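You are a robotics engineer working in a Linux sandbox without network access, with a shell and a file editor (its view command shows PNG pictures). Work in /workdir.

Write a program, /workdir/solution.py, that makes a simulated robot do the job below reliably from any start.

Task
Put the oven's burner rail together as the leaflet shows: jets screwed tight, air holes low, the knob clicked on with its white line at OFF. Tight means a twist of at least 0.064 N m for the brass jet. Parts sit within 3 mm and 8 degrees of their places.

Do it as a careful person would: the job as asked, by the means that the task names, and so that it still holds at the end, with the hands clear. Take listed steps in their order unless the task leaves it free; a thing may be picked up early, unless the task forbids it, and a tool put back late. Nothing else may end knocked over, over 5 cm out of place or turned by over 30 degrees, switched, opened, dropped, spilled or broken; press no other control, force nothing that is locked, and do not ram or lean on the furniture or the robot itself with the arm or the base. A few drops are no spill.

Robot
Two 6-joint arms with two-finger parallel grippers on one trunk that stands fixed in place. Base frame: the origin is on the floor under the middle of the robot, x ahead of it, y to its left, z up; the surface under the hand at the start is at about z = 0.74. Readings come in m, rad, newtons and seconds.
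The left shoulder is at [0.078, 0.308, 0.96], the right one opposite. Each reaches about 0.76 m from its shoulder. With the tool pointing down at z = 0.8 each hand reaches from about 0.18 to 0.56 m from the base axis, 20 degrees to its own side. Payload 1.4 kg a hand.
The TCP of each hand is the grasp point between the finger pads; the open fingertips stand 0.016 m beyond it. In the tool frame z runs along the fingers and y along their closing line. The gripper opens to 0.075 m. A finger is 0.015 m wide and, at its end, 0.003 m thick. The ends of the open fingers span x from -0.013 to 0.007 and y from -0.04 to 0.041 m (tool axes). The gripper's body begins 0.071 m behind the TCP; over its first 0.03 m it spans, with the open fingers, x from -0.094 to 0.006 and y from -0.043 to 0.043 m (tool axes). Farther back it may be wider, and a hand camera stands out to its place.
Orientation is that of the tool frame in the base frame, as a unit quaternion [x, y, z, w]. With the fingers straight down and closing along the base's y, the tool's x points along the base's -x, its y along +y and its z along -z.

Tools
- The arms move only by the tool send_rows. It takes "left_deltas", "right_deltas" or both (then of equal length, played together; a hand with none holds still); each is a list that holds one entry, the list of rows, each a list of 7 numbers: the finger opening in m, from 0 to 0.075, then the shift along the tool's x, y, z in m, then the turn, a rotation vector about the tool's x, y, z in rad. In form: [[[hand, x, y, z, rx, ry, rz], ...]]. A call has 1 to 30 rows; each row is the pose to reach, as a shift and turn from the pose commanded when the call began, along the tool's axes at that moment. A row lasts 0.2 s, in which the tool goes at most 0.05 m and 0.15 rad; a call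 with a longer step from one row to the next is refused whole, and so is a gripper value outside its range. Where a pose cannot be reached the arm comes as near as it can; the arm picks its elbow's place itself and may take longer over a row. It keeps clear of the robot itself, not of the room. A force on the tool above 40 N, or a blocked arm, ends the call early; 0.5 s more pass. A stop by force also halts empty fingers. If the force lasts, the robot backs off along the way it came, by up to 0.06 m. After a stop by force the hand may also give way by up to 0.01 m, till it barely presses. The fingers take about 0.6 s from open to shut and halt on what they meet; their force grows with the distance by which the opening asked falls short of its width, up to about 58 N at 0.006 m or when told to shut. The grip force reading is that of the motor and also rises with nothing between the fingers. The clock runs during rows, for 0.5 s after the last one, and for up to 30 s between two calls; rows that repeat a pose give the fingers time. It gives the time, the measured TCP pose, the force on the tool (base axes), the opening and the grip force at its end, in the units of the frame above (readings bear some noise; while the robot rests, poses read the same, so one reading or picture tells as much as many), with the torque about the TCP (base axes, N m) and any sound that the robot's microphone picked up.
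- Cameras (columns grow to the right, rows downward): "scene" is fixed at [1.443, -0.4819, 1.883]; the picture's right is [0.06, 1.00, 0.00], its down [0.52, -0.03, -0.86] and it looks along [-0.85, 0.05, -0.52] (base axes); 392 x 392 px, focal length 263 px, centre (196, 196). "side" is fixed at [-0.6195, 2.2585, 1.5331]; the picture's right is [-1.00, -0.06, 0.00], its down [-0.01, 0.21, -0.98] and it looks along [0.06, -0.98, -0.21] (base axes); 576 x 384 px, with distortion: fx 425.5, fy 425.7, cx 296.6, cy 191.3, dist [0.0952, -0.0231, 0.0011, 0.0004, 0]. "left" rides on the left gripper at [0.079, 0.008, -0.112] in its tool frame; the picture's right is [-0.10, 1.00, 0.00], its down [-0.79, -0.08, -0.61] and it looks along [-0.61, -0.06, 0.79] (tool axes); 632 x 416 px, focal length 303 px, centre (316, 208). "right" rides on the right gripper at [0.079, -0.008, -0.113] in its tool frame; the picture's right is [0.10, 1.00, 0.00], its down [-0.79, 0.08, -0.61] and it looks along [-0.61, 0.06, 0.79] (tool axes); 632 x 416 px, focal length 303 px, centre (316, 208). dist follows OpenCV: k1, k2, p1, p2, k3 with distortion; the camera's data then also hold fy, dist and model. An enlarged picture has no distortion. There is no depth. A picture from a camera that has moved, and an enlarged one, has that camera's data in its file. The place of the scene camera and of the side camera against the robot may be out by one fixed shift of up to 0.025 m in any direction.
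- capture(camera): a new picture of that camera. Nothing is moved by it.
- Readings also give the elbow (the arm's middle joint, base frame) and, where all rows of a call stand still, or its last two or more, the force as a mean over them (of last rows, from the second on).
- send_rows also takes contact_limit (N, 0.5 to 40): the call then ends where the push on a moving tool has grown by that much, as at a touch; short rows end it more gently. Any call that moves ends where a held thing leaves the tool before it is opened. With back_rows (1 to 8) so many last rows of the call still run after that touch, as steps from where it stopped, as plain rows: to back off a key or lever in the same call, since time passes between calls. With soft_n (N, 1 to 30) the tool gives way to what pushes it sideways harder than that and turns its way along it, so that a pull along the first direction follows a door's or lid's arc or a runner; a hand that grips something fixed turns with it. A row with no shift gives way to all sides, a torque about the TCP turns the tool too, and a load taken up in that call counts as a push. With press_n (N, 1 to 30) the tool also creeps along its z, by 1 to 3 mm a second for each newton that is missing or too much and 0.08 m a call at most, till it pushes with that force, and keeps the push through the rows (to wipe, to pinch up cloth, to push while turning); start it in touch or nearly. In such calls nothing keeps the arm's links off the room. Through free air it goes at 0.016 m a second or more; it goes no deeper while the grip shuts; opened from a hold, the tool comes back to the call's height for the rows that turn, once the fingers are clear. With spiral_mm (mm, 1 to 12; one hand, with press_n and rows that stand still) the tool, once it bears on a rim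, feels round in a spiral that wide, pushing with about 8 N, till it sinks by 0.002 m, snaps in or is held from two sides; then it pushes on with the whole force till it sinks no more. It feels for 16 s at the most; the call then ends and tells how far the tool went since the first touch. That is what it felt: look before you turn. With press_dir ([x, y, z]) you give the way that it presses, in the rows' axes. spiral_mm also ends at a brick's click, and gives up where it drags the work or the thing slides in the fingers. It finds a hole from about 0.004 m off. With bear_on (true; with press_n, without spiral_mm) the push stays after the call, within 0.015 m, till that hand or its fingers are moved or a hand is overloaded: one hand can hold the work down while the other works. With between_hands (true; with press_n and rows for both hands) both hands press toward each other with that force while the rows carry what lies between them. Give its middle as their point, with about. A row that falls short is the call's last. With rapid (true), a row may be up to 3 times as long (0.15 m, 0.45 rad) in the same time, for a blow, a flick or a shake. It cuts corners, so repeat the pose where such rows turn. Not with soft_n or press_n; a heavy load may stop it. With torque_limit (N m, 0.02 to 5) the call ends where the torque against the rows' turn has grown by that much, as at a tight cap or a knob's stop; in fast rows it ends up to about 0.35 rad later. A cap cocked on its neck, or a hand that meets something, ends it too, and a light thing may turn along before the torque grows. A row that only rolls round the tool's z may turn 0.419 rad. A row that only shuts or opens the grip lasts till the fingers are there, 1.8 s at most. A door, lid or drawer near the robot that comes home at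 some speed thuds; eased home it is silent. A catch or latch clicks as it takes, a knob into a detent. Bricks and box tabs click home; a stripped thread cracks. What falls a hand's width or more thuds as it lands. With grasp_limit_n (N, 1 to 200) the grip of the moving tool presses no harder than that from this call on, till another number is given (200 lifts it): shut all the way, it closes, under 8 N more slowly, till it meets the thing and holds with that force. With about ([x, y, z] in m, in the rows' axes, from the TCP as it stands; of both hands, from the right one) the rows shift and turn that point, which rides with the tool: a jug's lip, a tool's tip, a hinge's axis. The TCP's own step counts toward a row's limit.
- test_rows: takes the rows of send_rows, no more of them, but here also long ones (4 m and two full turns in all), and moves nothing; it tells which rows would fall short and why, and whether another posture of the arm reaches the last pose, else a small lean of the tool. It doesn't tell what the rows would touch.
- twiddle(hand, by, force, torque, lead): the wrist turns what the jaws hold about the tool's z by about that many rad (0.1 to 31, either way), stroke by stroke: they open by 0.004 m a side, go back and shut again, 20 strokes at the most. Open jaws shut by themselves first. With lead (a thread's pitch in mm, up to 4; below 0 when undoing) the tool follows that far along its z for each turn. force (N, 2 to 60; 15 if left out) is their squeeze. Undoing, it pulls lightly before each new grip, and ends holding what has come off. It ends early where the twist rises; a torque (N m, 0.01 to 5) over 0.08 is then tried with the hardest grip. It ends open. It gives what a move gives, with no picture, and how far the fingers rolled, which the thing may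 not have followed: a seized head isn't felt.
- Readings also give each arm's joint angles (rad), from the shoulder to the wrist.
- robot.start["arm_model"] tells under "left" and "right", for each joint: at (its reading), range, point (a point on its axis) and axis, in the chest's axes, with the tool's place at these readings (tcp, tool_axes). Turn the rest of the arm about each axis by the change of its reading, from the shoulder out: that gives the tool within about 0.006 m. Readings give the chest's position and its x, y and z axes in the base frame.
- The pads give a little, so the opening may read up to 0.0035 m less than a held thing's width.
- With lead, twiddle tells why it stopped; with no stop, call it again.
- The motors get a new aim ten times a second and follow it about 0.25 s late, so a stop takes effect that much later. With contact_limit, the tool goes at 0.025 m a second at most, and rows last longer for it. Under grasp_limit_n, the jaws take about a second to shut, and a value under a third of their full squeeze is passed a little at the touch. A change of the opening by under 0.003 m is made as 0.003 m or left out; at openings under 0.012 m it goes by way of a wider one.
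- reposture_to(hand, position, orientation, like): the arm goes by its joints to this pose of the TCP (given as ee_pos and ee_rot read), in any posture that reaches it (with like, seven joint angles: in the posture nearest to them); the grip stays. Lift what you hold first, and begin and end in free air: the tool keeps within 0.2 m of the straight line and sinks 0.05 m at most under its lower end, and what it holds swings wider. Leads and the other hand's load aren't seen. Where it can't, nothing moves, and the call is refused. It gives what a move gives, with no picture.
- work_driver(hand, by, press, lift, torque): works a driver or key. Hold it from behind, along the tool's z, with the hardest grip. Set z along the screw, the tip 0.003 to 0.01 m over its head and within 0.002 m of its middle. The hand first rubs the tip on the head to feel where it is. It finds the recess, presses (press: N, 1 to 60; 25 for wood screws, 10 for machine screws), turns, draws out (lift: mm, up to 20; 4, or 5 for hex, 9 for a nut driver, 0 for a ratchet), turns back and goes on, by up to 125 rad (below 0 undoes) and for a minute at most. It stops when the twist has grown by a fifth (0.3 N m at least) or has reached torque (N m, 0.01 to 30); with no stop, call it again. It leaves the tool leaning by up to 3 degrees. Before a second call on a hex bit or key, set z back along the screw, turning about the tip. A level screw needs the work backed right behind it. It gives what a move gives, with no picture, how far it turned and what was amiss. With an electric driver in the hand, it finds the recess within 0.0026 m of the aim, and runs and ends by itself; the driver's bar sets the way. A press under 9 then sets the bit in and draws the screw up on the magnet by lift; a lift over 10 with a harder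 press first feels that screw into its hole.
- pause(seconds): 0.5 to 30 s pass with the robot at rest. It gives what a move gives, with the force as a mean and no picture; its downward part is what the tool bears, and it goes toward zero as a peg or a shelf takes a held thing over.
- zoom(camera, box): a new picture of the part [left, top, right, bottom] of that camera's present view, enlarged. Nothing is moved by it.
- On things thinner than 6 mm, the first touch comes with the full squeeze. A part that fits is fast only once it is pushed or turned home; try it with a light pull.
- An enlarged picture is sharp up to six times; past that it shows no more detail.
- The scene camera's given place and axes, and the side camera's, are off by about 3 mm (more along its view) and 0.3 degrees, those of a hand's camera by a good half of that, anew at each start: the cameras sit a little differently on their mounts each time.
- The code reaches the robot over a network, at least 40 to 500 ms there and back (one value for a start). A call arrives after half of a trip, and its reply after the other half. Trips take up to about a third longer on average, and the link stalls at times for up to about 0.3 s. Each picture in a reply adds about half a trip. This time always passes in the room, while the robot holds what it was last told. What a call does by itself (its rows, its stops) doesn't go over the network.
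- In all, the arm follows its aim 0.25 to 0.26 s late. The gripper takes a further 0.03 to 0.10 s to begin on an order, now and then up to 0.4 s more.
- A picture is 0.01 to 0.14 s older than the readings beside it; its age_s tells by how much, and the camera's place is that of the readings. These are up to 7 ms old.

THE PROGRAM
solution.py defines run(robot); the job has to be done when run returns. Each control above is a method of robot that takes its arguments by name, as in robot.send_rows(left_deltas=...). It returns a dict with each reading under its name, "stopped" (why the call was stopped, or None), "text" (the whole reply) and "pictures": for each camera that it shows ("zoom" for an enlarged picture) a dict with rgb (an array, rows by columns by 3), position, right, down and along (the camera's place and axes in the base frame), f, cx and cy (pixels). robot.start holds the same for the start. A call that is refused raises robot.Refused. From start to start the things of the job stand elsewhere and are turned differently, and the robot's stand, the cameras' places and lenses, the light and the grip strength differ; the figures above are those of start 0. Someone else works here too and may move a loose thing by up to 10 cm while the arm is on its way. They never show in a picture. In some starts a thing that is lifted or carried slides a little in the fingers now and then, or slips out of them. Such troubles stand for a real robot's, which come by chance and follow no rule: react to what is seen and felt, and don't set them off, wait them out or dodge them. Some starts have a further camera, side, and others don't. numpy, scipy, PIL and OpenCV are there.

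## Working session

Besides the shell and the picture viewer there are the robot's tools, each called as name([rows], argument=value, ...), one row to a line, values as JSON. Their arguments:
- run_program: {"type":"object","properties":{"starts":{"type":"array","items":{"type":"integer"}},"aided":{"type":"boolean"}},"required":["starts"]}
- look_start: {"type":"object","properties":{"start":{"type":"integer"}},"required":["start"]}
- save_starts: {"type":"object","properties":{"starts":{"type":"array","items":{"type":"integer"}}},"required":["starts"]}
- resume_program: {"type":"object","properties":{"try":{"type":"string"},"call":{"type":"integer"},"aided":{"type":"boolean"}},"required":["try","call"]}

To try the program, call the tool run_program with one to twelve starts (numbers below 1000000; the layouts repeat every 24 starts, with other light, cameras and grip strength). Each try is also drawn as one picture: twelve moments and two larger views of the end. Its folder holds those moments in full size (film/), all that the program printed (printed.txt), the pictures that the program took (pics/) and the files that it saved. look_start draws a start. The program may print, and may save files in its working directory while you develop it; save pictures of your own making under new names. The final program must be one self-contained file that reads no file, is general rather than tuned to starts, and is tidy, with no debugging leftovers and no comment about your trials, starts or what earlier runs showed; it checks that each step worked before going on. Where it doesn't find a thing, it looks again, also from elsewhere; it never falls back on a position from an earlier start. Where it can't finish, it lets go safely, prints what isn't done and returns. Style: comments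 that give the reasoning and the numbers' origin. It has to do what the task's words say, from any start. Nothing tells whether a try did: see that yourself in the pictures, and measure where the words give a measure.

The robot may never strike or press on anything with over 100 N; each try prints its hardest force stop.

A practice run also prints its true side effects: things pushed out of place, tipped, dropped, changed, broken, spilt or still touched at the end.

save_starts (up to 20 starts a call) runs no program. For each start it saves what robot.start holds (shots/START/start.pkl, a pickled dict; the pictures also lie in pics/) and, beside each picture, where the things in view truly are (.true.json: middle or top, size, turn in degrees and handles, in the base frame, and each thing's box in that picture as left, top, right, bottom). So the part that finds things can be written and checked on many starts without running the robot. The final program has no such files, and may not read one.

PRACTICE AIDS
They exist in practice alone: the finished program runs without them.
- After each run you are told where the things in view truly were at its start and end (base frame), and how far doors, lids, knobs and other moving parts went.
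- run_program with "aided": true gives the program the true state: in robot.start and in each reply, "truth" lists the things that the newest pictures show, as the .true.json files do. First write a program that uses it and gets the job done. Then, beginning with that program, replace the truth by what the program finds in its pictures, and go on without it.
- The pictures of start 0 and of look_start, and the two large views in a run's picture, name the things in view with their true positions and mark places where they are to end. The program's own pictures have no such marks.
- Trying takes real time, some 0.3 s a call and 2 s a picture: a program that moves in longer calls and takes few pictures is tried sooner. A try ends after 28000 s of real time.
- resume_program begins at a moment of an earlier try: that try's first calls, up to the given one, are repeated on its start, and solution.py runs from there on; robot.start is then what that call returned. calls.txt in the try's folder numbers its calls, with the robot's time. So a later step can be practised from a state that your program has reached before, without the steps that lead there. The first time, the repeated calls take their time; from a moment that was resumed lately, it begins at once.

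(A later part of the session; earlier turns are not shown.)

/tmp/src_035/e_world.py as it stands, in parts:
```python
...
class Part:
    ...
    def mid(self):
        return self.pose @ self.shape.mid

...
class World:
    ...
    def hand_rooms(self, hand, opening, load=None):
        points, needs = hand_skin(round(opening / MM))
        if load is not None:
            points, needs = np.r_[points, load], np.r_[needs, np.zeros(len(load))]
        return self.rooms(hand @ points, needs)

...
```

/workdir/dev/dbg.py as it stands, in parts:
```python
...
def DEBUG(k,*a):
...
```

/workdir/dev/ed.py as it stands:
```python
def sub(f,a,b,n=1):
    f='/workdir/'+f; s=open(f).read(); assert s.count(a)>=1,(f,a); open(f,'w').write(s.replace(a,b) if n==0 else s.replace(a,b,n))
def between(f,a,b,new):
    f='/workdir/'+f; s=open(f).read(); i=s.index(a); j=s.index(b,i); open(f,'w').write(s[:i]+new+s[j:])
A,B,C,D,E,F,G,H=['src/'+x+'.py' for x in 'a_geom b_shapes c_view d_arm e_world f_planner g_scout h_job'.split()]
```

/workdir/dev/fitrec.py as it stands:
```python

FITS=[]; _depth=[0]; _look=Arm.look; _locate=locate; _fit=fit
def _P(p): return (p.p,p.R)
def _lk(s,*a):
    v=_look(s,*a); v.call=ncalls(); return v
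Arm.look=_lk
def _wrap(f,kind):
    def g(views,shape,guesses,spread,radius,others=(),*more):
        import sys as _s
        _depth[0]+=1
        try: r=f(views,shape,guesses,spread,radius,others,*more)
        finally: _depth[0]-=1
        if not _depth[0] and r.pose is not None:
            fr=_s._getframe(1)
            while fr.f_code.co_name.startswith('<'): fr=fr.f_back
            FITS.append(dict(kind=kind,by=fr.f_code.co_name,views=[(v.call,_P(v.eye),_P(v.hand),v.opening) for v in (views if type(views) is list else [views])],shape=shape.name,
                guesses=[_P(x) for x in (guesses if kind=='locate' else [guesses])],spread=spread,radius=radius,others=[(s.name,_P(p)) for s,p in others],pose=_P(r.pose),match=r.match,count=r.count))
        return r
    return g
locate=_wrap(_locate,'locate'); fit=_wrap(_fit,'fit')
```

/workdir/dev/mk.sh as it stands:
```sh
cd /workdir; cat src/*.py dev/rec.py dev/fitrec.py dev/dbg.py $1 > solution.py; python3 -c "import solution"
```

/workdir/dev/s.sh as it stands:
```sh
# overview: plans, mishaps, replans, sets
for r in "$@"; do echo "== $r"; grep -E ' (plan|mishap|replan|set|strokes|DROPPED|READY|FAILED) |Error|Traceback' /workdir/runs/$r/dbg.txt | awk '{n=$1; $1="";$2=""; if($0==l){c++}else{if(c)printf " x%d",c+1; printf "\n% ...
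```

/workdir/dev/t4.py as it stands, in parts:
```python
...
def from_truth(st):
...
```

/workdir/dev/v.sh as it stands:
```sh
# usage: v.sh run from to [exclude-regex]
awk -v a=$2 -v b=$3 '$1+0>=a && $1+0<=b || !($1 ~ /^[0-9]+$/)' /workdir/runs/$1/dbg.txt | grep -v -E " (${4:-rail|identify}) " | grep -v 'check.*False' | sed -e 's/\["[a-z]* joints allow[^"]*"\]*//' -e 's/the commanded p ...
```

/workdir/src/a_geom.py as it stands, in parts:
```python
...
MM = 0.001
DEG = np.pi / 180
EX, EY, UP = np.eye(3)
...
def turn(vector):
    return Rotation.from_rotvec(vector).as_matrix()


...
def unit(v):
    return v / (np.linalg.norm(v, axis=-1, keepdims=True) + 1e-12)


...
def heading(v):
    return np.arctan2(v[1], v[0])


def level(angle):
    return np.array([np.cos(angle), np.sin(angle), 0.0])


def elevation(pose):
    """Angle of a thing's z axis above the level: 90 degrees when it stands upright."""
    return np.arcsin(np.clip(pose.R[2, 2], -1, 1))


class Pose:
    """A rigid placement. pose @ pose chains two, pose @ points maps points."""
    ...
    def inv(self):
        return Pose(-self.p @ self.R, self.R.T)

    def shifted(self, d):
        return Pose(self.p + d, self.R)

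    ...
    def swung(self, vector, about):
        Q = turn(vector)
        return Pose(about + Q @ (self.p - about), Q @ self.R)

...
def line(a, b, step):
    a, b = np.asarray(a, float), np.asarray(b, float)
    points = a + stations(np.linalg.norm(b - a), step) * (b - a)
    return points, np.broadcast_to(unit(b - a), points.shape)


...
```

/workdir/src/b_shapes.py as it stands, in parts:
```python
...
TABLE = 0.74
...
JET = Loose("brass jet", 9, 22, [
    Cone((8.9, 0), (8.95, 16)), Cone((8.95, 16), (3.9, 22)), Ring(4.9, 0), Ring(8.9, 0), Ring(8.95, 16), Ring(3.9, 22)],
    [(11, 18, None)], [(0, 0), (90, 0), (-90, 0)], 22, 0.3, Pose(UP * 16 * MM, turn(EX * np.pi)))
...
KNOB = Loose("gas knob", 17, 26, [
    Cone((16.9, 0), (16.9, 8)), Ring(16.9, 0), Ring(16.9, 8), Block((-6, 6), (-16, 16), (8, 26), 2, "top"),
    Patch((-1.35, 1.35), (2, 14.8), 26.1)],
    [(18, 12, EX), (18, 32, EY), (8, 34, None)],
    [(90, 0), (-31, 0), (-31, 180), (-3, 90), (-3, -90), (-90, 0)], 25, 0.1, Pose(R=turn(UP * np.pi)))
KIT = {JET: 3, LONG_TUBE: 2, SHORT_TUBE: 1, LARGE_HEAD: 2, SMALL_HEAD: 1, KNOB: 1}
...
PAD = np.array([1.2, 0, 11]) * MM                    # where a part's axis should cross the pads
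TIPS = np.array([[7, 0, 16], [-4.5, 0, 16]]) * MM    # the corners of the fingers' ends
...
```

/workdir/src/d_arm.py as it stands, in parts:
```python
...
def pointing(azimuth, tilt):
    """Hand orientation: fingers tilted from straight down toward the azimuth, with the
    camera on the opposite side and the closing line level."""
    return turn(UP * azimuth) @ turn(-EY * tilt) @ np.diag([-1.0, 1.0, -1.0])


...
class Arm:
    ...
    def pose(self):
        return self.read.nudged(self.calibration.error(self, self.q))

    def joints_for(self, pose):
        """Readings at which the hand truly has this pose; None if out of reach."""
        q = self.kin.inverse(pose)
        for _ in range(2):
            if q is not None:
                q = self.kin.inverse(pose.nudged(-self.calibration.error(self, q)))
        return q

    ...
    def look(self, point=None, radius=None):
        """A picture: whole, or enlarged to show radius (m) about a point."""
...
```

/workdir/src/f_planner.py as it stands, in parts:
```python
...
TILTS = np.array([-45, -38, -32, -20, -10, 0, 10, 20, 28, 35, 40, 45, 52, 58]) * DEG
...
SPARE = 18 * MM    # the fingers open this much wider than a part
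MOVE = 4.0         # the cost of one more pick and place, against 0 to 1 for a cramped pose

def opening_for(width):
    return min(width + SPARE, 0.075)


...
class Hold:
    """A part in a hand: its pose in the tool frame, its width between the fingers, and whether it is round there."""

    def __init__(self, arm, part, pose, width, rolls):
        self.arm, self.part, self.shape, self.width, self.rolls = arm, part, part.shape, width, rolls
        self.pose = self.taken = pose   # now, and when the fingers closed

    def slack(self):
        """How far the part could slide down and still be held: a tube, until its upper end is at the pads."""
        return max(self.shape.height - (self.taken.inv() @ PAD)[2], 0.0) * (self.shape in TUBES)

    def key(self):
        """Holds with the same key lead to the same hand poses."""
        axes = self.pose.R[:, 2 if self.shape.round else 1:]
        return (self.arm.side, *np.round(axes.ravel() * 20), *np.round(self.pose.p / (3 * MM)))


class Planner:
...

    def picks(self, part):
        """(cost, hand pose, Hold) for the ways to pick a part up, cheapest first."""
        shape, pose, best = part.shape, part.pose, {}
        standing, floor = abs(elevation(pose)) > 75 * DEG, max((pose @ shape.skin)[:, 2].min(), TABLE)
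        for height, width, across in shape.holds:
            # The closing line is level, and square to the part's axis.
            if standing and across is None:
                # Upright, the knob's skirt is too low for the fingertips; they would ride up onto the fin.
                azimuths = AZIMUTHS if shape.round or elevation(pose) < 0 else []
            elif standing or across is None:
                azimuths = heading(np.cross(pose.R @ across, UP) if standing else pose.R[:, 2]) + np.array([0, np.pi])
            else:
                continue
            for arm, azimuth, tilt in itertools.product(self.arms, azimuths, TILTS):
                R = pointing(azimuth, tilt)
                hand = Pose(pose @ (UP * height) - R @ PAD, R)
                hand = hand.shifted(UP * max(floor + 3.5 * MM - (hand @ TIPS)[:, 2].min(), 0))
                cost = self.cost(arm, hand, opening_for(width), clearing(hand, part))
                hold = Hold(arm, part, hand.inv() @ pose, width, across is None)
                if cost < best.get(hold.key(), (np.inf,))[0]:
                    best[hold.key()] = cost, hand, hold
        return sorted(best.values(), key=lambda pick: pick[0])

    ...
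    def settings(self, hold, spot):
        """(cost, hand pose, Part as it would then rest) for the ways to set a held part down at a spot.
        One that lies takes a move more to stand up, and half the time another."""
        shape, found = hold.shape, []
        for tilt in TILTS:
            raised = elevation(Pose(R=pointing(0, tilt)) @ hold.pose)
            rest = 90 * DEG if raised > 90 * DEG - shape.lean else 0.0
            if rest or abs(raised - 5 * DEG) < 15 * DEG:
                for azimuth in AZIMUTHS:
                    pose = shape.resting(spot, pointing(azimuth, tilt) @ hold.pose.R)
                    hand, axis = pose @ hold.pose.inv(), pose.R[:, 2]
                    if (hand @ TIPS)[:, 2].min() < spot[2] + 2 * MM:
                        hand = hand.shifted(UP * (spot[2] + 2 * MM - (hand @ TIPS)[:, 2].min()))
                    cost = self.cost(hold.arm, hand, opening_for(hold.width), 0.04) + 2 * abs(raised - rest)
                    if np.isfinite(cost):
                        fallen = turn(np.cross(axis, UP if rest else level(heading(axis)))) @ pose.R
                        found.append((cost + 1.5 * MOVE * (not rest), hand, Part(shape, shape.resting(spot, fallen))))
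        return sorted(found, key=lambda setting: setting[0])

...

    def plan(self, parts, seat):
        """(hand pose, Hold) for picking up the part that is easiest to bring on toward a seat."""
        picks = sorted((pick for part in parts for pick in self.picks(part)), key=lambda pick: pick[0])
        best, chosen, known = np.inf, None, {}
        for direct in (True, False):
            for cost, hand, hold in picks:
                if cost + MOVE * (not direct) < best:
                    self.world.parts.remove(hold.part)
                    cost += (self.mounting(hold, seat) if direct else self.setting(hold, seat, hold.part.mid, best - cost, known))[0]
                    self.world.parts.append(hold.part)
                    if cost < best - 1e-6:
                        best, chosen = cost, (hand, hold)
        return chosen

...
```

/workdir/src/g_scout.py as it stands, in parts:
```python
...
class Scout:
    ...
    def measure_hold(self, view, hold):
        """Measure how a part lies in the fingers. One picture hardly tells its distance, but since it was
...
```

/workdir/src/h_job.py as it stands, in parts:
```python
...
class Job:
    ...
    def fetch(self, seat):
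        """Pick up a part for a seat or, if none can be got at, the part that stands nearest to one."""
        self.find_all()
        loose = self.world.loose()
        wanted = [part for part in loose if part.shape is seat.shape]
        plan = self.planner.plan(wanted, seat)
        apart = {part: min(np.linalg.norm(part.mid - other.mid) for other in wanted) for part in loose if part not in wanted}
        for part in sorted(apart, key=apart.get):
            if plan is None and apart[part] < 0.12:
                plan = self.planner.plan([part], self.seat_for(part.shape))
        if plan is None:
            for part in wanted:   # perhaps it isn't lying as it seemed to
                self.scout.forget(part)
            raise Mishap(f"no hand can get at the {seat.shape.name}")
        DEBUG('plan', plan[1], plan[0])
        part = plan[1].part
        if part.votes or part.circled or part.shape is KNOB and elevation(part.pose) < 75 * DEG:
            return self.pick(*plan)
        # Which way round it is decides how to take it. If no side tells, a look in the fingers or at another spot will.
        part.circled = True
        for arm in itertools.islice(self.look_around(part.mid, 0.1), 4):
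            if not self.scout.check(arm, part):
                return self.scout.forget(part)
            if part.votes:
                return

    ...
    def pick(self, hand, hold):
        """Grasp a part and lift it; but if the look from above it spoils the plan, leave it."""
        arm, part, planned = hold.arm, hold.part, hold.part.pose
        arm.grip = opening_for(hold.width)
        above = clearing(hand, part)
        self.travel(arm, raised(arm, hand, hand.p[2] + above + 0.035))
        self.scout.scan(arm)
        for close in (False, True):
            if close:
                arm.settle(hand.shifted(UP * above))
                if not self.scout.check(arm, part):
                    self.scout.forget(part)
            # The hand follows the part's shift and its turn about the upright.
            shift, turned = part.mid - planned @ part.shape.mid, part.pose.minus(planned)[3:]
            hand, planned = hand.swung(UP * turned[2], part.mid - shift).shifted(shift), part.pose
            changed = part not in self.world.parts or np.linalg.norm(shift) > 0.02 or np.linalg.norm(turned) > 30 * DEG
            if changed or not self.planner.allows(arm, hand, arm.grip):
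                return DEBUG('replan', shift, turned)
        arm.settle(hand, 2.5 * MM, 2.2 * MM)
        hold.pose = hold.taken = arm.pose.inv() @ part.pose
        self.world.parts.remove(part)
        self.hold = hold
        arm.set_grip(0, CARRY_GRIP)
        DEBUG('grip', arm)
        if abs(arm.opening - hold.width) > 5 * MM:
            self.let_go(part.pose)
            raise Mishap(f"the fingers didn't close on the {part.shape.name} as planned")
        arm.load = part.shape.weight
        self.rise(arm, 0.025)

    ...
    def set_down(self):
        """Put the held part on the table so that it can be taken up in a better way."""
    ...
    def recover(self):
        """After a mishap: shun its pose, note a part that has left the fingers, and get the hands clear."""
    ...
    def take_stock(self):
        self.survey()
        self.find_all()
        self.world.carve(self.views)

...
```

```bash
cd /workdir; cat dev/t4.py; cat dev/t33.py; cat /tmp/o1.txt /tmp/o2.txt | cut -c1-330; T=60 sh dev/s.sh 036_start101 | cut -c1-100 | head -30
```

```text
exec(open('/workdir/dev/off.py').read())
NAMES={s.name:s for s in KIT}
def from_truth(st):
    job=Job(Fake(f'/workdir/runs/020_start50')); W=job.world; T=truth(st)
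    import pickle; start=pickle.load(open(f'/workdir/shots/{st%24}/start.pkl','rb'))
    r=[t for t in T if t['name']=='burner rail'][0]; W.calibration.rail=Pose((*r['centre'][:2],TABLE),turn(UP*r['yaw']*DEG))
    solid=np.zeros(W.empty.shape,bool)
    for t in T:
        if t['name'] in NAMES:
            s=NAMES[t['name']]; el=90 if not t.get('tilt') else 0
            W.parts.append(Part(s,s.resting(np.r_[t['centre'][:2],TABLE],turn(UP*t['yaw']*DEG)@turn(EY*(90-el)*DEG))))
        elif t['name'] not in('burner rail','leaflet') and 'size' in t:
            X=Pose(t['centre'],turn(UP*t['yaw']*DEG)).inv()@W.GRID
            solid|=(np.abs(X)<np.array(t['size'])/2+.01).all(-1)
    x0=min(p.mid[0] for p in W.parts)-.05
    lf=[t['centre'][0]-.11 for t in T if t['name']=='leaflet'] or [r['centre'][0]+.095]
    solid|=(W.GRID[...,0]>lf[0]+.4*np.maximum(W.GRID[...,2]-.76,0))&(abs(W.GRID[...,1]-r['centre'][1])<.25)
    if not any(p.shape is KNOB for p in W.parts): W.parts.append(Part(KNOB,Pose((.3,-.02,TABLE))))
    W.empty=~solid&(W.GRID[...,0]>x0)&(W.GRID[...,1]>-.32)&(W.GRID[...,1]<.7)&(W.GRID[...,0]<.75); W.clutter=(ndimage.distance_transform_edt(~solid)-.5)*W.CELL
    W.table=Delaunay(np.concatenate([pose@shape.skin for shape,pose in W.things()])[:,:2])
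    return job
def az(h): return '%.0f/%.0f'%(np.degrees(heading(np.cross(h.R[:,1],UP))),tilt_of(h)/DEG)
def play(job):
    W,P=job.world,job.planner; o=''
    for seat in job.seats:
        o+=' |'
        for n in range(6):
            plan=P.plan([p for p in W.parts if p.shape is seat.shape and not p.seat],seat)
            if plan is None: return o+' NOPLAN '+seat.name
            hand,hold=plan; part=hold.part; W.parts.remove(part); o+=' '+hold.arm.side[0].upper()+az(hand)
            c,h=P.mounting(hold,seat)
            if np.isfinite(c):
                o+='>M'+az(h); part.seat=seat; seat.part=part; part.pose=seat.pose(W.rail); W.parts.append(part)
                if seat.shape is JET:
                    try: arm,hs=P.strokes(seat); o+=' S%s%d/%.0f'%(arm.side[0],7.5*(len(hs)-1),tilt_of(hs[0])/DEG)
                    except Mishap: return o+' NOSTROKES'
                seat.done=True; break
            c,h,then=P.setting(hold,seat,hand.p)
            if h is None: return o+' NOSET'
            o+='>s'+az(h); part.pose=then.pose; W.parts.append(part)
        else: return o+' LOOP'
    return o
if __name__=='__main__':
  for st in map(int,sys.argv[1:]):
    t0=time.time(); job=from_truth(st); o=play(job); print(st,'%.0fs'%(time.time()-t0),o,flush=True)
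exec(open('/workdir/dev/t4.py').read().split("if __name__")[0])
full=list(KNOB.holds)
for st in map(int,sys.argv[1:]):
    o=''
    for holds in(full,full[:2]):
        KNOB.holds=holds; job=from_truth(st); W=job.world
        for seat in job.seats[:-1]:
            part=next(p for p in W.parts if p.shape is seat.shape and not p.seat); seat.done=True; part.seat=seat; seat.part=part; part.pose=seat.pose(W.rail)
        job.seats=job.seats[-1:]; o+=play(job)
    print(st,o,flush=True)
0 135s  | L-109/40>s15/-32 L45/20>M-20/20 Sl165/10 | R117/35>s105/-38 L-60/20>M-35/20 Sl150/28 | L5/20>s30/20 L30/-32>s-75/40 R90/20>M25/20 Sr165/10 | L0/20>M-22/20 | L-90/28>M-27/28 | L75/35>M-37/35 | R15/45>M44/45 | R90/28>M44/28 | R0/20>M27/20 | R90/28>M-5/28
1 114s  | R86/35>s-90/-38 L-45/20>M-13/20 Sl165/10 | R-8/35>s-90/-38 L-45/20>M-28/20 Sl150/28 | L71/10>s15/10 L15/35>s75/-38 L30/28>M-28/28 Sl120/40 | L0/20>M-11/20 | L0/28>M-28/28 | L105/35>M-25/35 | L-75/20>M-19/20 | L-60/28>M-57/28 | L-45/35>M-22/35 | L-13/28>M2/28
2 62s  | L46/-32>s30/40 L30/20>M-26/20 Sl165/-0 | L85/45>s60/-38 L15/10>M-11/10 Sl165/-0 | L46/-38>s30/40 L30/20>M4/20 Sl165/-0 | L-15/20>M-21/20 | L105/20>M-4/20 | L-45/20>M6/20 | L-75/20>M-22/20 | L-30/20>M0/20 | L-135/20>M-6/20 | L25/20>s-30/20 L60/10>M4/10
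3 206s  | L59/40>s75/-38 L60/20>M-16/20 Sl165/20 | R127/28>s135/28 R-45/35>s-45/-38 L-45/10>M-91/10 Sl165/20 | L-30/-0>s-45/-0 R-45/35>s-45/-38 L-120/20>M-31/20 Sl150/20 | L0/20>M-12/20 | L105/20>M-26/20 | L0/20>M-25/20 | L-90/20>M-18/20 | L-15/20>M-50/20 | R135/35>M30/35 | L-62/28>M-1/28
4 86s  | L-96/-32>s45/45 L-45/20>M-2/20 Sl165/20 | R113/45>s-75/-32 L-30/20>M-2/20 Sl165/20 | L3/20>s-60/20 L-60/-32>s45/45 L-15/20>M-17/20 Sl150/28 | L30/20>M-2/20 | L15/20>M-2/20 | L0/28>M-22/28 | L-45/28>M-0/28 | L-45/20>M2/20 | L-30/35>M-21/35 | L-8/28>M-2/28
5 47s  | L-102/40>s0/-32 L15/-0>M-88/-0 Sl165/10 | L23/-0>s-90/-0 L-90/35>s60/-38 L0/-0>M-88/-0 Sl165/10 | NOPLAN last jet
6 66s  | L28/40>s-75/-32 L15/20>M-16/20 Sl150/28 | R83/35>s105/-38 L-120/28>M-16/28 Sl135/40 | L14/35>s60/-38 R90/35>M29/35 Sr120/45 | L0/28>M-15/28 | L-30/28>M-16/28 | L-30/40>M-37/40 | L-45/28>M-16/28 | R15/45>M29/45 | R75/40>M24/40 | L-141/35>M-1/35
7 116s  | L61/40>s120/-38 L-60/35>M-1/35 Sl90/35 | L58/40>s135/-38 L-45/35>M14/35 Sl90/35 | L-59/20>s15/20 L15/-32>s-60/45 L-60/35>M-16/35 Sl105/40 | L0/40>M12/40 | L15/35>M-0/35 | L-60/40>M-12/40 | L-30/40>M11/40 | L-60/35>M0/35 | L-30/40>M-13/40 | L-2/28>M-1/28
8 114s  | L-71/35>s120/-38 L15/10>M-97/10 Sl165/10 | L94/20>s-0/20 L0/-32>s-60/45 L0/20>M-22/20 Sl165/10 | L48/-20>s60/-20 L60/35>s45/-38 L75/20>M-22/20 Sl165/10 | L30/20>M-10/20 | L-105/20>M-21/20 | L45/20>M-28/20 | L-30/20>M-8/20 | L-60/20>M-63/20 | L-45/28>M-31/28 | L31/28>M-7/28
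9 217s  | L-114/35>s30/-38 L-15/10>M-7/10 Sl165/-0 | L-56/20>s-105/20 L75/-32>s-120/40 L-30/10>M-22/10 Sl165/10 | R59/-0>s45/-0 L45/35>s60/-38 L-150/28>M-52/28 Sl150/20 | L15/20>M-13/20 | L90/20>M-21/20 | L0/28>M-33/28 | L-135/20>M-11/20 | L-90/35>M-44/35 | R15/35>M39/35 | R96/28>M23/28
10 115s  | R88/45>s-30/-32 L-120/20>M-15/20 Sl165/10 | L23/40>s90/-38 L15/20>M-15/20 Sl165/20 | L61/35>s75/-38 L45/28>M-30/28 Sl135/35 | L-75/20>M-12/20 | L15/20>M-19/20 | L-15/35>M-30/35 | L-75/20>M-9/20 | L-30/20>M3/20 | L-60/40>M-27/40 | L-105/28>M0/28
11 78s  | L71/-38>s-60/45 L15/10>M-13/10 Sl165/-0 | R111/35>s-75/-38 L-60/10>M-13/10 Sl165/-0 | L-43/-10>s-15/-10 L-15/35>s75/-38 L15/10>M-28/10 Sl165/-0 | L-15/28>M-4/28 | L-30/-0>M-24/-0 | L105/20>M-32/20 | L-45/20>M-14/20 | L-30/-0>M-34/-0 | L-150/28>M-36/28 | L10/20>M2/20
12 108s  | L-91/35>s75/-38 L0/10>M-4/10 Sl165/10 | L29/10>s-90/10 L-90/40>s30/-32 L-15/10>M-4/10 Sl165/10 | L-70/-0>s60/-0 L60/35>s75/-38 L-15/10>M-19/10 Sl165/10 | L30/20>M2/20 | L-30/20>M-6/20 | L-75/20>M-24/20 | L-150/20>M-1/20 | L-45/20>M-50/20 | L-45/40>M-23/40 | L12/-0>s-30/-0 L60/28>M-4/28
13 133s  | L11/35>s120/-38 L90/20>M-10/20 Sl150/20 | L-1/20>s-45/20 L-45/-32>s-45/45 L0/28>M-10/28 Sl135/35 | L58/20>s45/20 L45/-32>s30/45 L15/35>M-25/35 Sl105/40 | L30/20>M-11/20 | L60/28>M-10/28 | L15/35>M-18/35 | L-45/28>M-15/28 | L-30/28>M1/28 | L-45/40>M-26/40 | L-86/28>M5/28
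14 80s  | R44/35>s-30/-38 L-15/-0>M89/-0 Sl165/10 | L-2/20>s-60/20 L-60/-32>s-60/45 L45/10>M-1/10 Sl165/10 | L-7/-0>s-30/0 R-30/-38>s135/45 L-15/-0>M-91/-0 Sl165/10 | L30/20>M6/20 | L-30/20>M-13/20 | L0/-10>M-111/-10 | L-30/28>M-3/28 | L-105/20>M-50/20 | L-150/35>M-15/35 | L29/-0>s-30/-0 L-30/20>M-1/20
15 107s  | L-91/45>s75/-38 L-45/28>M-24/28 Sl135/35 | L29/35>s75/-38 L-105/35>M-24/35 Sl120/45 | L56/20>s-45/20 R135/35>s-75/-38 R15/35>M21/35 Sr120/45 | L-90/28>M-18/28 | L15/35>M-25/35 | R90/45>M22/45 | L-45/28>M-24/28 | R15/45>M33/45 | R90/40>M29/40 | R53/28>M6/28
16 116s  | L-1/35>s-90/-38 L-30/28>M-1/28 Sl120/35 | L66/20>s105/20 L-75/35>s90/-38 L45/35>M-16/35 Sl120/45 | L18/20>s-45/20 L-45/-32>s45/45 L45/40>M-16/40 Sl105/45 | L15/35>M-4/35 | L15/35>M-19/35 | L0/40>M-26/40 | L-60/35>M-1/35 | L0/35>M8/35 | R15/40>s60/40 L-75/40>M-22/40 | L-66/28>M-1/28
17 64s  | L-45/35>M-8/35 Sl120/45 | L50/40>s60/-38 L45/35>M-8/35 Sl120/45 | L9/20>s60/20 L60/-32>s-45/45 L-15/35>M-23/35 Sl105/45 | L30/35>M3/35 | L15/35>M-17/35 | L15/45>M-26/45 | L-45/35>M1/35 | L-45/35>M2/35 | L-30/45>M-16/45 | L-96/28>M-8/28
18 76s  | R141/40>s-0/-32 L-15/-0>M84/-0 Sl165/10 | R121/35>s-45/-38 R60/28>M39/28 Sl135/28 | R140/10>s30/10 R30/35>s-45/-38 R30/20>M24/20 Sr165/10 | L0/20>M-16/20 | L30/28>M-28/28 | L-60/35>M-45/35 | L-30/20>M-20/20 | R60/35>M34/35 | R-75/20>M31/20 | R156/20>M-6/20
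19 137s  | L-5/35>s120/-38 L15/20>M8/20 Sl165/10 | L-54/10>s45/10 L45/40>s30/-32 L60/20>M-7/20 Sl165/10 | L52/20>s45/20 L45/-32>s45/45 L-15/20>M-7/20 Sl150/28 | L75/20>M5/20 | L0/20>M-3/20 | L30/28>M-15/28 | L90/20>M11/20 | L-30/20>M-46/20 | L-30/35>M-15/35 | L-97/20>s-30/20 L-120/28>M8/28
20 97s  | L98/35>s75/-38 L15/20>M-10/20 Sl150/20 | L60/40>s90/-38 L15/20>M-10/20 Sl165/20 | L-102/35>s75/-38 L0/20>M-25/20 Sl150/28 | L15/20>M-8/20 | L-60/20>M-15/20 | L-105/28>M-29/28 | L-30/28>M1/28 | L-135/20>M0/20 | L-45/28>M-29/28 | L-111/28>M-10/28
21 173s  | L92/-38>s-90/40 R75/20>M35/20 Sr165/10 | L26/35>s30/-38 L-15/10>M-25/10 Sl165/10 | L-39/20>s-105/20 L75/35>s30/-38 L-15/10>M-25/10 Sl165/-0 | L0/20>M-33/20 | L90/20>M-22/20 | L90/20>M-21/20 | R30/20>M39/20 | R0/28>M64/28 | L-135/20>M-15/20 | L-43/10>M5/10
22 179s  | L-11/35>s90/-38 L-30/20>M-12/20 Sl165/10 | L-80/-0>s-45/-0 L-45/35>s-90/-38 L-60/20>M-12/20 Sl150/28 | L20/28>s-90/28 L-90/-32>s-90/40 L15/28>M-27/28 Sl135/40 | L-15/20>M-7/20 | L0/28>M-9/28 | L30/28>M-25/28 | L-45/20>M-5/20 | L-60/28>M-58/28 | L-30/45>M-17/45 | L-82/28>M3/28
23 118s  | L-20/-32>s-105/40 L-15/10>M2/10 Sl165/-0 | L-30/10>s45/10 L45/40>s-75/-32 L-15/10>M-13/10 Sl165/-0 | L41/-0>s-15/-0 L-15/35>s135/-38 L0/20>M-13/20 Sl165/10 | L0/28>M1/28 | L30/20>M-3/20 | L-90/20>M-23/20 | L-30/28>M-5/28 | L-150/20>M-32/20 | L-135/28>M-21/28 | L-3/10>s-30/10 L60/28>M17/28
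== 036_start101

40 plan L brje [366,72,760] az-102 t40 w18
53 set [342,109,763] az-90 t-32 el90
62 plan L brje [340,112,763] az-45 t20 w18
100 strokes L [507,205,803] az93 t-0 .. [508,202,803] az-61 t-0
155 plan L brje [313,210,760] az22 t10 w18
161 replan [0. 0. 0.] [0. 0. 0.]
165 plan L brje [308,151,760] az-59 t10 w18
175 set [339,158,759] az15 t10 el-0
184 plan L brje [329,161,760] az15 t35 w18
196 set [340,149,763] az-90 t-38 el90
206 plan L brje [338,159,764] az-30 t20 w18
253 strokes L [510,117,803] az48 t10 .. [511,118,803] az-106 t10
312 plan L brje [243,166,760] az-98 t10 w18
322 set [319,160,763] az-0 t10 el0
331 plan L brje [325,158,759] az0 t-32 w18
341 set [341,108,764] az-105 t45 el90
351 plan L brje [336,102,760] az-45 t20 w18
385 strokes L [510,30,802] az46 t20 .. [513,35,802] az-108 t20
405 mishap stopped in row 10 (L hand): the force on the tool passed its limit at 40 N (the readings 
406 strokes L [509,31,802] az25 t20 .. [512,35,802] az-108 t20
467 plan L lomitu [482,402,809] az15 t20 w25
470 plan L lomitu [494,394,807] az15 t20 w25
502 plan L shmitu [363,338,787] az-0 t20 w25
514 plan L shmitu [362,342,788] az-0 t20 w25
546 plan L lomitu [294,270,807] az-105 t28 w25
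555 plan L lomitu [295,267,806] az90 t20 w25
591 plan L labuhe [493,-87,767] az-0 t35 w56
627 plan L smbuhe [348,-71,767] az-105 t20 w42
```

```bash
cd /workdir; export OMP_NUM_THREADS=1; diff <(grep -A9 "def leeway" /tmp/src_035/d_arm.py) <(grep -A9 "def leeway" src/d_arm.py); cat > /tmp/t.py <<'E'
exec(open('/workdir/dev/t4.py').read().split("if __name__")[0])
job=from_truth(5); W,P=job.world,job.planner
jets=[p for p in W.parts if p.shape is JET]
p=min(jets,key=lambda p:p.mid[0]); print(p.mid,heading(p.pose.R[:,2])/DEG)
for o in W.parts:
    if np.linalg.norm(o.mid-p.mid)<.13: print(o.shape.name,np.round(o.mid-p.mid,3))
for j in jets:
    if j is not p: W.parts.remove(j)
for az_ in heading(p.pose.R[:,2])+np.array([0,np.pi]):
  for arm in job.arms:
    for t in TILTS:
        R=pointing(az_,t); hand=Pose(p.pose@(UP*.011)-R@PAD,R); hand=hand.shifted(UP*max(TABLE+3.5*MM-(hand@TIPS)[:,2].min(),0))
        q=arm.joints_for(hand)
        if q is None: continue
        k=arm.kin
        print(arm.side,'%.0f %.0f'%(az_/DEG,t/DEG),np.round(q,2),'lim %.2f b1 %.2f b2 %.2f b3 %.2f'%(min((q-k.limits[:,0]).min(),(k.limits[:,1]-q).min()),2.6-q[2]+min(q[1],0),2.6-q[:3]@(1,.6,.65),1.25-q[0]),'room %.1f'%(W.hand_rooms(hand,.036).min()*1e3),'x %.3f'%hand.p[0])
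E
python3 /tmp/t.py; grep -l "itself\|robot's body\|own body" runs/03[56]*/calls.txt | head
```

```text
3c3
<         0.4 rad from straight; the last two bounds were fitted to where test_rows finds that the
---
>         0.4 rad from straight; the last three bounds were fitted to where it reports that the
8c8
<                    2.6 - q[2], 2.6 - q[:3] @ (1, 0.6, 0.65))
---
>                    2.6 - q[2] + min(q[1], 0), 2.6 - q[:3] @ (1, 0.6, 0.65), 1.25 - q[0])
[0.2 0.2 0.7] -97.0
long mixer tube [0.1 0.1 0. ]
brass jet [0. 0. 0.]
brass jet [0.1 0.  0. ]
left -97 -45 [ 1.1  0.9  1.9  1.   2.  -0.5] lim 0.52 b1 0.74 b2 -0.25 b3 0.18 room -9.5 x 0.233
left -97 -38 [ 1.1  0.8  2.   0.9  1.9 -0.5] lim 0.64 b1 0.63 b2 -0.23 b3 0.20 room 1.8 x 0.233
left -97 -32 [ 1.   0.7  2.1  0.8  1.9 -0.6] lim 0.74 b1 0.54 b2 -0.21 b3 0.22 room 1.8 x 0.233
left -97 -20 [ 1.   0.6  2.2  0.6  1.8 -0.7] lim 0.83 b1 0.37 b2 -0.15 b3 0.29 room 1.8 x 0.233
left -97 -10 [ 0.9  0.4  2.4  0.5  1.7 -0.8] lim 0.69 b1 0.24 b2 -0.08 b3 0.36 room 1.8 x 0.234
left -97 0 [ 0.8  0.3  2.5  0.3  1.6 -0.9] lim 0.58 b1 0.12 b2 -0.00 b3 0.45 room 2.1 x 0.234
left -97 10 [ 0.7  0.2  2.6  0.2  1.4 -1. ] lim 0.47 b1 0.02 b2 0.10 b3 0.56 room 1.6 x 0.234
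left -97 20 [ 0.6  0.2  2.7  0.2  1.3 -1.1] lim 0.39 b1 -0.06 b2 0.21 b3 0.69 room 1.6 x 0.234
left -97 28 [ 0.5  0.2  2.7  0.1  1.1 -1.2] lim 0.35 b1 -0.11 b2 0.30 b3 0.80 room 1.6 x 0.235
left -97 35 [ 0.3  0.2  2.7  0.1  1.  -1.3] lim 0.32 b1 -0.13 b2 0.38 b3 0.91 room 1.6 x 0.235
left -97 40 [ 0.3  0.2  2.7  0.1  0.9 -1.4] lim 0.32 b1 -0.14 b2 0.43 b3 0.98 room 1.6 x 0.235
left -97 45 [ 0.2  0.3  2.7  0.1  0.8 -1.5] lim 0.32 b1 -0.13 b2 0.48 b3 1.06 room 1.6 x 0.235
left -97 52 [ 0.1  0.3  2.7  0.1  0.7 -1.6] lim 0.35 b1 -0.11 b2 0.54 b3 1.15 room -5.1 x 0.235
left -97 58 [ 0.   0.4  2.7  0.2  0.6 -1.8] lim 0.29 b1 -0.06 b2 0.59 b3 1.23 room -20.0 x 0.235
right -97 -45 [ 1.1  0.8  2.2 -0.7  1.3  2.9] lim -0.84 b1 0.40 b2 -0.45 b3 0.14 room -9.5 x 0.233
right -97 -38 [ 1.1  0.8  2.1 -0.4  1.4  2.9] lim -0.82 b1 0.46 b2 -0.38 b3 0.12 room 1.8 x 0.233
right -97 -32 [ 1.1  0.8  2.1 -0.2  1.4  2.9] lim -0.81 b1 0.54 b2 -0.32 b3 0.11 room 1.8 x 0.233
right -97 -20 [1.2 0.8 1.9 0.2 1.5 2.9] lim -0.81 b1 0.75 b2 -0.22 b3 0.09 room 1.8 x 0.233
right -97 -10 [1.2 0.8 1.6 0.5 1.5 2.9] lim -0.81 b1 0.98 b2 -0.13 b3 0.07 room 1.8 x 0.234
right -97 0 [1.2 0.9 1.3 0.9 1.6 2.9] lim -0.83 b1 1.26 b2 -0.03 b3 0.06 room 2.1 x 0.234
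right -97 10 [1.2 1.1 1.  1.2 1.6 2.9] lim -0.85 b1 1.64 b2 0.09 b3 0.04 room 1.6 x 0.234
left 83 -45 [-0.1  0.7  2.6  0.1  0.8  1.2] lim 0.46 b1 0.01 b2 0.65 b3 1.39 room -14.6 x 0.235
left 83 -38 [-0.1  0.6  2.6  0.1  0.9  1.3] lim 0.40 b1 -0.05 b2 0.62 b3 1.33 room -15.3 x 0.235
left 83 -32 [-0.   0.5  2.7  0.1  1.   1.4] lim 0.37 b1 -0.09 b2 0.59 b3 1.26 room -14.6 x 0.235
left 83 -20 [0.1 0.3 2.7 0.1 1.2 1.6] lim 0.34 b1 -0.12 b2 0.51 b3 1.11 room -12.7 x 0.235
left 83 -10 [0.3 0.2 2.7 0.2 1.4 1.7] lim 0.32 b1 -0.11 b2 0.42 b3 0.96 room -13.1 x 0.234
left 83 0 [0.4 0.2 2.7 0.3 1.6 1.9] lim 0.17 b1 -0.06 b2 0.31 b3 0.81 room 2.1 x 0.234
left 83 10 [0.6 0.2 2.6 0.4 1.7 2. ] lim 0.02 b1 0.02 b2 0.21 b3 0.67 room 1.6 x 0.234
left 83 20 [0.7 0.3 2.5 0.6 1.9 2.2] lim -0.13 b1 0.12 b2 0.10 b3 0.54 room 1.6 x 0.234
left 83 28 [0.8 0.4 2.4 0.7 1.9 2.3] lim -0.25 b1 0.22 b2 0.02 b3 0.45 room 1.6 x 0.233
left 83 35 [0.9 0.5 2.3 0.8 2.  2.4] lim -0.35 b1 0.31 b2 -0.03 b3 0.39 room 1.6 x 0.233
left 83 40 [0.9 0.6 2.2 0.9 2.  2.5] lim -0.42 b1 0.38 b2 -0.07 b3 0.35 room 1.6 x 0.233
left 83 45 [0.9 0.6 2.1 1.  2.1 2.5] lim -0.50 b1 0.45 b2 -0.11 b3 0.31 room 1.6 x 0.233
left 83 52 [1.  0.7 2.  1.1 2.1 2.6] lim -0.59 b1 0.56 b2 -0.15 b3 0.27 room -5.1 x 0.233
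left 83 58 [1.  0.8 1.9 1.2 2.1 2.7] lim -0.68 b1 0.65 b2 -0.18 b3 0.24 room -20.0 x 0.233
right 83 10 [ 1.2  1.1  0.9  0.9  1.5 -0.2] lim 0.64 b1 1.66 b2 0.08 b3 0.03 room 1.6 x 0.234
right 83 20 [ 1.2  0.9  1.3  0.5  1.5 -0.2] lim 1.01 b1 1.27 b2 -0.04 b3 0.04 room 1.6 x 0.234
right 83 28 [ 1.2  0.8  1.6  0.3  1.4 -0.2] lim 1.22 b1 1.04 b2 -0.12 b3 0.05 room 1.6 x 0.233
right 83 35 [ 1.2  0.8  1.7  0.   1.4 -0.2] lim 1.28 b1 0.86 b2 -0.18 b3 0.07 room 1.6 x 0.233
right 83 40 [ 1.2  0.8  1.8 -0.1  1.4 -0.2] lim 1.21 b1 0.76 b2 -0.23 b3 0.08 room 1.6 x 0.233
right 83 45 [ 1.2  0.7  1.9 -0.3  1.4 -0.2] lim 1.11 b1 0.66 b2 -0.27 b3 0.09 room 1.6 x 0.233
right 83 52 [ 1.1  0.7  2.1 -0.6  1.3 -0.2] lim 0.99 b1 0.54 b2 -0.34 b3 0.10 room -5.1 x 0.233
right 83 58 [ 1.1  0.8  2.1 -0.8  1.3 -0.2] lim 0.77 b1 0.46 b2 -0.40 b3 0.11 room -20.0 x 0.233
```

```bash
cd /workdir; cp -r src /tmp/src_037; python3 - <<'E'
exec(open('/workdir/dev/ed.py').read())
# knob lying
sub(B,"[(90, 0), (-31, 0), (-31, 180), (-3, 90), (-3, -90), (-90, 0)], 25, 0.1,","[(90, 0), (-31, 0), (-31, 180), (-3, 90), (-3, -90), (-90, 0)], 42, 0.1,")
sub(F,"""        shape, found = hold.shape, []
        for tilt in TILTS:
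            raised = elevation(Pose(R=pointing(0, tilt)) @ hold.pose)
            rest = 90 * DEG if raised > 90 * DEG - shape.lean else 0.0
            if rest or abs(raised - 5 * DEG) < 15 * DEG:
""","""        shape, found = hold.shape, []
        lying = KNOB.rests[1, 0] if shape is KNOB and abs(hold.pose.R[1, 1]) > 0.7 else 0.0   # with its fin level, it tips onto that
        for tilt in TILTS:
            rise = elevation(Pose(R=pointing(0, tilt)) @ hold.pose)
            stands = rise > 90 * DEG - shape.lean
            fall = (90 * DEG if stands else lying) - rise
            if stands or -20 * DEG < fall < 10 * DEG:
""")
sub(F,"opening_for(hold.width), 0.04) + 2 * abs(raised - rest)","opening_for(hold.width), 0.04) + 2 * abs(fall)")
sub(F,"""                        fallen = turn(np.cross(axis, UP if rest else level(heading(axis)))) @ pose.R
                        found.append((cost + 1.5 * MOVE * (not rest), hand,""","""                        fallen = turn(unit(np.cross(axis, UP)) * fall) @ pose.R
                        found.append((cost + 1.5 * MOVE * (not stands), hand,""")
# skewed picks
sub(F,'''    """A part in a hand: its pose in the tool frame, its width between the fingers, and whether it is round there."""

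    def __init__(self, arm, part, pose, width, rolls):
        self.arm, self.part, self.shape, self.width, self.rolls = arm, part, part.shape, width, rolls
        self.pose = self.taken = pose   # now, and when the fingers closed
''','''    """A part in a hand: its width between the fingers, whether it is round there, and by how much
    the closing fingers turn it into line."""

    def __init__(self, arm, part, hand, width, rolls, skew):
        self.arm, self.part, self.shape, self.width, self.rolls, self.skew = arm, part, part.shape, width, rolls, skew
        self.close_at(hand)

    def close_at(self, hand):
        """Its pose in the tool frame: now, and when the fingers closed."""
        self.pose = self.taken = hand.inv() @ self.part.pose.swung(UP * self.skew, hand @ PAD)
''')
sub(F,'''    def picks(self, part):
        """(cost, hand pose, Hold) for the ways to pick a part up, cheapest first."""''','''    def picks(self, part, skews=(0.0,)):
        """(cost, hand pose, Hold) for the ways to pick a part up, cheapest first."""''')
sub(F,"""            for arm, azimuth, tilt in itertools.product(self.arms, azimuths, TILTS):
                R = pointing(azimuth, tilt)
""","""            for arm, azimuth, skew, tilt in itertools.product(self.arms, azimuths, skews, TILTS):
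                R = pointing(azimuth + skew, tilt)
""")
sub(F,"hold = Hold(arm, part, hand.inv() @ pose, width, across is None)","hold = Hold(arm, part, hand, width, across is None, skew)")
sub(F,"    def plan(self, parts, seat):","    def plan(self, parts, seat, skews=(0.0,)):")
sub(F,"for pick in self.picks(part)), key","for pick in self.picks(part, skews)), key")
sub(H,"        hold.pose = hold.taken = arm.pose.inv() @ part.pose\n","        hold.close_at(arm.pose)\n")
sub(H,"        plan = self.planner.plan(wanted, seat)\n","        plan = self.planner.plan(wanted, seat) or self.planner.plan(wanted, seat, (-SKEW, SKEW))\n")
sub(F,"MOVE = 4.0 ","SKEW = 20 * DEG    # in a tight spot, the fingers may come this much askew to a part\nMOVE = 4.0 ")
E
cat > dev/x_skew.py <<'E'

def main(robot):
    job=Job(robot); job.take_stock(); W,P=job.world,job.planner
    seat=job.seats[0]
    jets=sorted([p for p in W.parts if p.shape is JET],key=lambda p:p.mid[0])
    for part,sk in zip(jets,(20,30,20)):
        for _ in range(4):
            if job.hold or part not in W.parts: break
            try:
                plan=P.plan([part],seat,(-sk*DEG,sk*DEG))
                DEBUG('plan',plan[1],plan[0]); DEBUG('SKEW',plan[1].skew/DEG)
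                job.pick(*plan)
            except Mishap as m: DEBUG('mishap',m); job.recover()
        if job.hold:
            h=job.hold; v=h.arm.look(h.arm.pose@h.pose@JET.mid,0.03); DEBUG('OPEN',h.arm.opening)
            try: job.scout.measure_hold(v,h); job.set_down()
            except Mishap as m: DEBUG('mishap',m); job.recover(); return
E
sh dev/mk.sh dev/x_skew.py; grep -n "Hold(" src/*.py dev/*.py | head
```

```text
src/f_planner.py:104:                hold = Hold(arm, part, hand, width, across is None, skew)
dev/t22.py:11:        h=Hold(None,Part(shape,Pose()),taken,0,v.opening>0.02); res=[]
```

run_program(starts=[5,29,1], aided=true)

```text
start 5: the program ran to its end; ended at 290 s after 114 calls; force stops 0; side effects: none; picture: runs/038_start5/film.png
truly, at the start (base frame, m): burner rail middle [0.472, 0.124, 0.763], turned -88.0 degrees; long mixer tube middle [0.285, 0.27, 0.777], turned 107.0 degrees; large burner head middle [0.31, -0.149, 0.753], turned 152.0 degrees; short mixer tube middle [0.353, 0.346, 0.765], turned 169.0 degrees; small burner head middle [0.34, -0.066, 0.753], turned -19.0 degrees; long mixer tube middle [0.486, 0.401, 0.777], turned -58.0 degrees; large burner head middle [0.49, -0.087, 0.753], turned 90.0 degrees; brass jet middle [0.234, 0.171, 0.749], turned -97.0 degrees; brass jet middle [0.3, 0.211, 0.749], turned -157.0 degrees; brass jet middle [0.353, 0.066, 0.749], turned 78.0 degrees; gas knob middle [0.226, -0.093, 0.753], turned -75.0 degrees; leaflet middle [0.666, 0.178, 0.873], turned -91.0 degrees
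truly, at the end (base frame, m): burner rail middle [0.472, 0.124, 0.763], turned -88.0 degrees; long mixer tube middle [0.285, 0.27, 0.777], turned 107.0 degrees; large burner head middle [0.31, -0.149, 0.753], turned 152.0 degrees; short mixer tube middle [0.353, 0.346, 0.765], turned 169.0 degrees; small burner head middle [0.34, -0.066, 0.753], turned -19.0 degrees; long mixer tube middle [0.486, 0.401, 0.777], turned -58.0 degrees; large burner head middle [0.49, -0.087, 0.753], turned 90.0 degrees; brass jet middle [0.272, 0.116, 0.749], turned -120.0 degrees; brass jet middle [0.234, 0.023, 0.751], turned 8.0 degrees; gas knob middle [0.226, -0.093, 0.753], turned -75.0 degrees; leaflet middle [0.666, 0.178, 0.873], turned -91.0 degrees
mem 373 mishaps 1 wall 470 cpu 92

start 29: the program ran to its end; ended at 143 s after 64 calls; force stops 0; side effects: ob jet0 is still touched; picture: runs/038_start29/film.png
truly, at the start (base frame, m): burner rail middle [0.472, 0.124, 0.763], turned -88.0 degrees; long mixer tube middle [0.285, 0.27, 0.777], turned 107.0 degrees; large burner head middle [0.31, -0.149, 0.753], turned 152.0 degrees; short mixer tube middle [0.353, 0.346, 0.765], turned 169.0 degrees; small burner head middle [0.34, -0.066, 0.753], turned -19.0 degrees; long mixer tube middle [0.486, 0.401, 0.777], turned -58.0 degrees; large burner head middle [0.49, -0.087, 0.753], turned 90.0 degrees; brass jet middle [0.3, 0.211, 0.749], turned -157.0 degrees; brass jet middle [0.353, 0.066, 0.749], turned 78.0 degrees; gas knob middle [0.226, -0.093, 0.753], turned -75.0 degrees; leaflet middle [0.666, 0.178, 0.873], turned -91.0 degrees
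truly, at the end (base frame, m): burner rail middle [0.472, 0.124, 0.763], turned -88.0 degrees; long mixer tube middle [0.285, 0.27, 0.777], turned 107.0 degrees; large burner head middle [0.31, -0.149, 0.753], turned 152.0 degrees; short mixer tube middle [0.353, 0.346, 0.765], turned 169.0 degrees; small burner head middle [0.34, -0.066, 0.753], turned -19.0 degrees; long mixer tube middle [0.486, 0.401, 0.777], turned -58.0 degrees; large burner head middle [0.49, -0.087, 0.753], turned 90.0 degrees; brass jet middle [0.236, 0.175, 0.81], turned -160.0 degrees; brass jet middle [0.3, 0.211, 0.749], turned -157.0 degrees; gas knob middle [0.226, -0.093, 0.753], turned -75.0 degrees; grill bar middle [0.315, 0.555, 0.75], turned -90.0 degrees; leaflet middle [0.666, 0.178, 0.873], turned -91.0 degrees; grill bar middle [0.315, 0.605, 0.75], turned -90.0 degrees
mem 346 mishaps 2 wall 202 cpu 31

start 1: the program ran to its end; ended at 245 s after 106 calls; force stops 0; side effects: none; picture: runs/038_start1/film.png
truly, at the start (base frame, m): burner rail middle [0.536, 0.1, 0.763], turned -88.0 degrees; long mixer tube middle [0.302, 0.367, 0.777], turned 57.0 degrees; large burner head middle [0.362, -0.05, 0.753], turned 6.0 degrees; short mixer tube middle [0.411, 0.258, 0.765], turned 165.0 degrees; small burner head middle [0.37, 0.039, 0.753], turned -16.0 degrees; long mixer tube middle [0.595, 0.324, 0.777], turned -77.0 degrees; large burner head middle [0.502, -0.123, 0.753], turned 69.0 degrees; brass jet middle [0.391, 0.312, 0.749], turned -109.0 degrees; brass jet middle [0.339, 0.146, 0.749], turned 172.0 degrees; brass jet middle [0.391, 0.174, 0.749], turned -94.0 degrees; gas knob middle [0.391, 0.106, 0.753], turned -103.0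 degrees; grill bar middle [0.415, 0.555, 0.75], turned -90.0 degrees; leaflet middle [0.745, 0.096, 0.873], turned -94.0 degrees
truly, at the end (base frame, m): burner rail middle [0.536, 0.1, 0.763], turned -88.0 degrees; long mixer tube middle [0.302, 0.367, 0.777], turned 57.0 degrees; large burner head middle [0.362, -0.05, 0.753], turned 6.0 degrees; short mixer tube middle [0.411, 0.258, 0.765], turned 165.0 degrees; small burner head middle [0.37, 0.039, 0.753], turned -16.0 degrees; long mixer tube middle [0.595, 0.324, 0.777], turned -77.0 degrees; large burner head middle [0.502, -0.123, 0.753], turned 69.0 degrees; brass jet middle [0.433, 0.297, 0.749], turned 137.0 degrees; brass jet middle [0.33, 0.151, 0.751], turned 87.0 degrees; brass jet middle [0.335, 0.251, 0.751], turned 45.0 degrees; gas knob middle [0.391, 0.106, 0.753], turned -103.0 degrees; grill bar middle [0.415, 0.555, 0.75], turned -90.0 degrees; grill bar middle [0.415, 0.605, 0.75], turned -90.0 degrees; coal grate middle [0.611, 0.555, 0.751], turned -90.0 degrees; grill bar middle [0.415, 0.655, 0.75], turned -90.0 degrees; leaflet middle [0.745, 0.096, 0.873], turned -94.0 degrees
mem 359 mishaps 1 wall 389 cpu 66
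```

```bash
cd /workdir; for s in 5 29 1; do echo == $s; W=150 sh dev/v.sh 038_start$s 36 200 'rail|settle|vote|identify|at'; done
```

```text
== 5
43 55s plan left brje [243.5,169.5,760.9] az61 t20 w18
43 55s SKEW -20.0
49 91s mishap the arm fell short
50 93s plan left brje [244.1,171.8,759.5] az-81 t-0 w18
50 93s SKEW 20.0
56 126s check brje 0.70 n153 [239.1,171.8,750.3] el0 (True,) true[234.0,171.0,749.0] y-97 t90
59 133s grip 16.9 36.5
62 136s OPEN 0.0169
62 136s set [280.2,119.7,760.8] az-30 t0 el-0
71 155s check brje 0.71 n149 [277.0,115.4,751.9] el0 (True,) true[272.0,116.0,749.0] y-120 t90
71 155s plan left brje [303.6,204.2,760.3] az55 t40 w18
71 155s SKEW 29.999999999999996
77 189s check brje 0.68 n122 [306.2,209.6,749.8] el1 (True,) true[300.0,211.0,749.0] y-157 t90
80 197s grip 16.1 33.3
83 200s OPEN 0.0161
83 200s set [345.7,199.0,764.3] az-30 t-20 el90
92 221s check brje 0.68 n95 [345.7,195.1,756.2] el90 (True,) true[339.0,196.0,751.0] y1 t0
92 221s plan left brje [362.9,73.0,761.0] az-123 t40 w18
92 221s SKEW -20.0
99 256s check brje 0.65 n125 [360.3,66.5,753.2] el-1 (True,) true[353.0,66.0,749.0] y78 t90
102 264s grip 16.4 33.4
105 267s OPEN 0.0164
105 267s set [249.3,21.9,762.2] az15 t-38 el90
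114 290s check brje 0.80 n90 [240.1,20.4,758.1] el89 (True,) true[234.0,23.0,751.0] y8 t0
== 29
41 62s plan left brje [245.7,170.0,760.9] az62 t20 w18
41 62s SKEW -20.0
48 105s check brje 0.71 n127 [243.0,171.4,749.2] el0 (True,) true[234.0,171.0,749.0] y-97 t90
50 109s mishap the arm fell short
51 111s plan left brje [243.2,170.2,760.2] az-78 t-0 w18
51 111s SKEW 20.0
57 128s check brje 0.72 n150 [242.7,170.9,749.5] el0 (True,) true[237.0,170.0,749.0] y169 t90
60 137s grip 16.8 36.9
63 140s OPEN 0.0168
63 140s mishap the brass jet doesn't show in the fingers
== 1
44 56s plan left brje [346.8,139.6,760.6] az12 t35 w18
44 56s SKEW 20.0
51 82s check brje 0.74 n124 [350.2,140.1,749.1] el1 (True,) true[339.0,146.0,749.0] y172 t90
54 90s grip 17.3 32.9
57 93s OPEN 0.017
57 93s set [339.6,149.4,760.5] az90 t-38 el90
66 115s check brje 0.85 n84 [341.8,142.1,751.3] el89 (True,) true[330.0,151.0,751.0] y87 t0
66 115s plan left brje [401.3,304.3,760.6] az40 t35 w18
66 115s SKEW -29.999999999999996
72 139s check brje 0.71 n127 [402.7,304.8,747.8] el0 (True,) true[391.0,312.0,749.0] y-109 t90
77 153s grip 0.0 40.9
79 156s mishap the fingers didn't close on the brass jet as planned
80 158s plan left brje [403.6,299.5,760.6] az100 t35 w18
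80 158s SKEW 29.999999999999996
84 174s check brje 0.32 n37 [419.4,293.2,746.4] el0 (True,) true[433.0,297.0,749.0] y137 t90
85 174s replan [0. 0. 0.] [0. 0. 0.]
85 174s plan left brje [403.7,162.8,760.6] az66 t35 w18
85 174s SKEW -20.0
91 212s check brje 0.73 n135 [402.8,167.8,749.5] el0 (True,) true[391.0,174.0,749.0] y-94 t90
94 220s grip 16.6 37.4
97 222s OPEN 0.0166
97 222s set [344.9,248.8,761.4] az60 t-38 el90
106 245s check brje 0.86 n85 [344.3,242.1,751.6] el89 (True,) true[335.0,251.0,751.0] y45 t0
```

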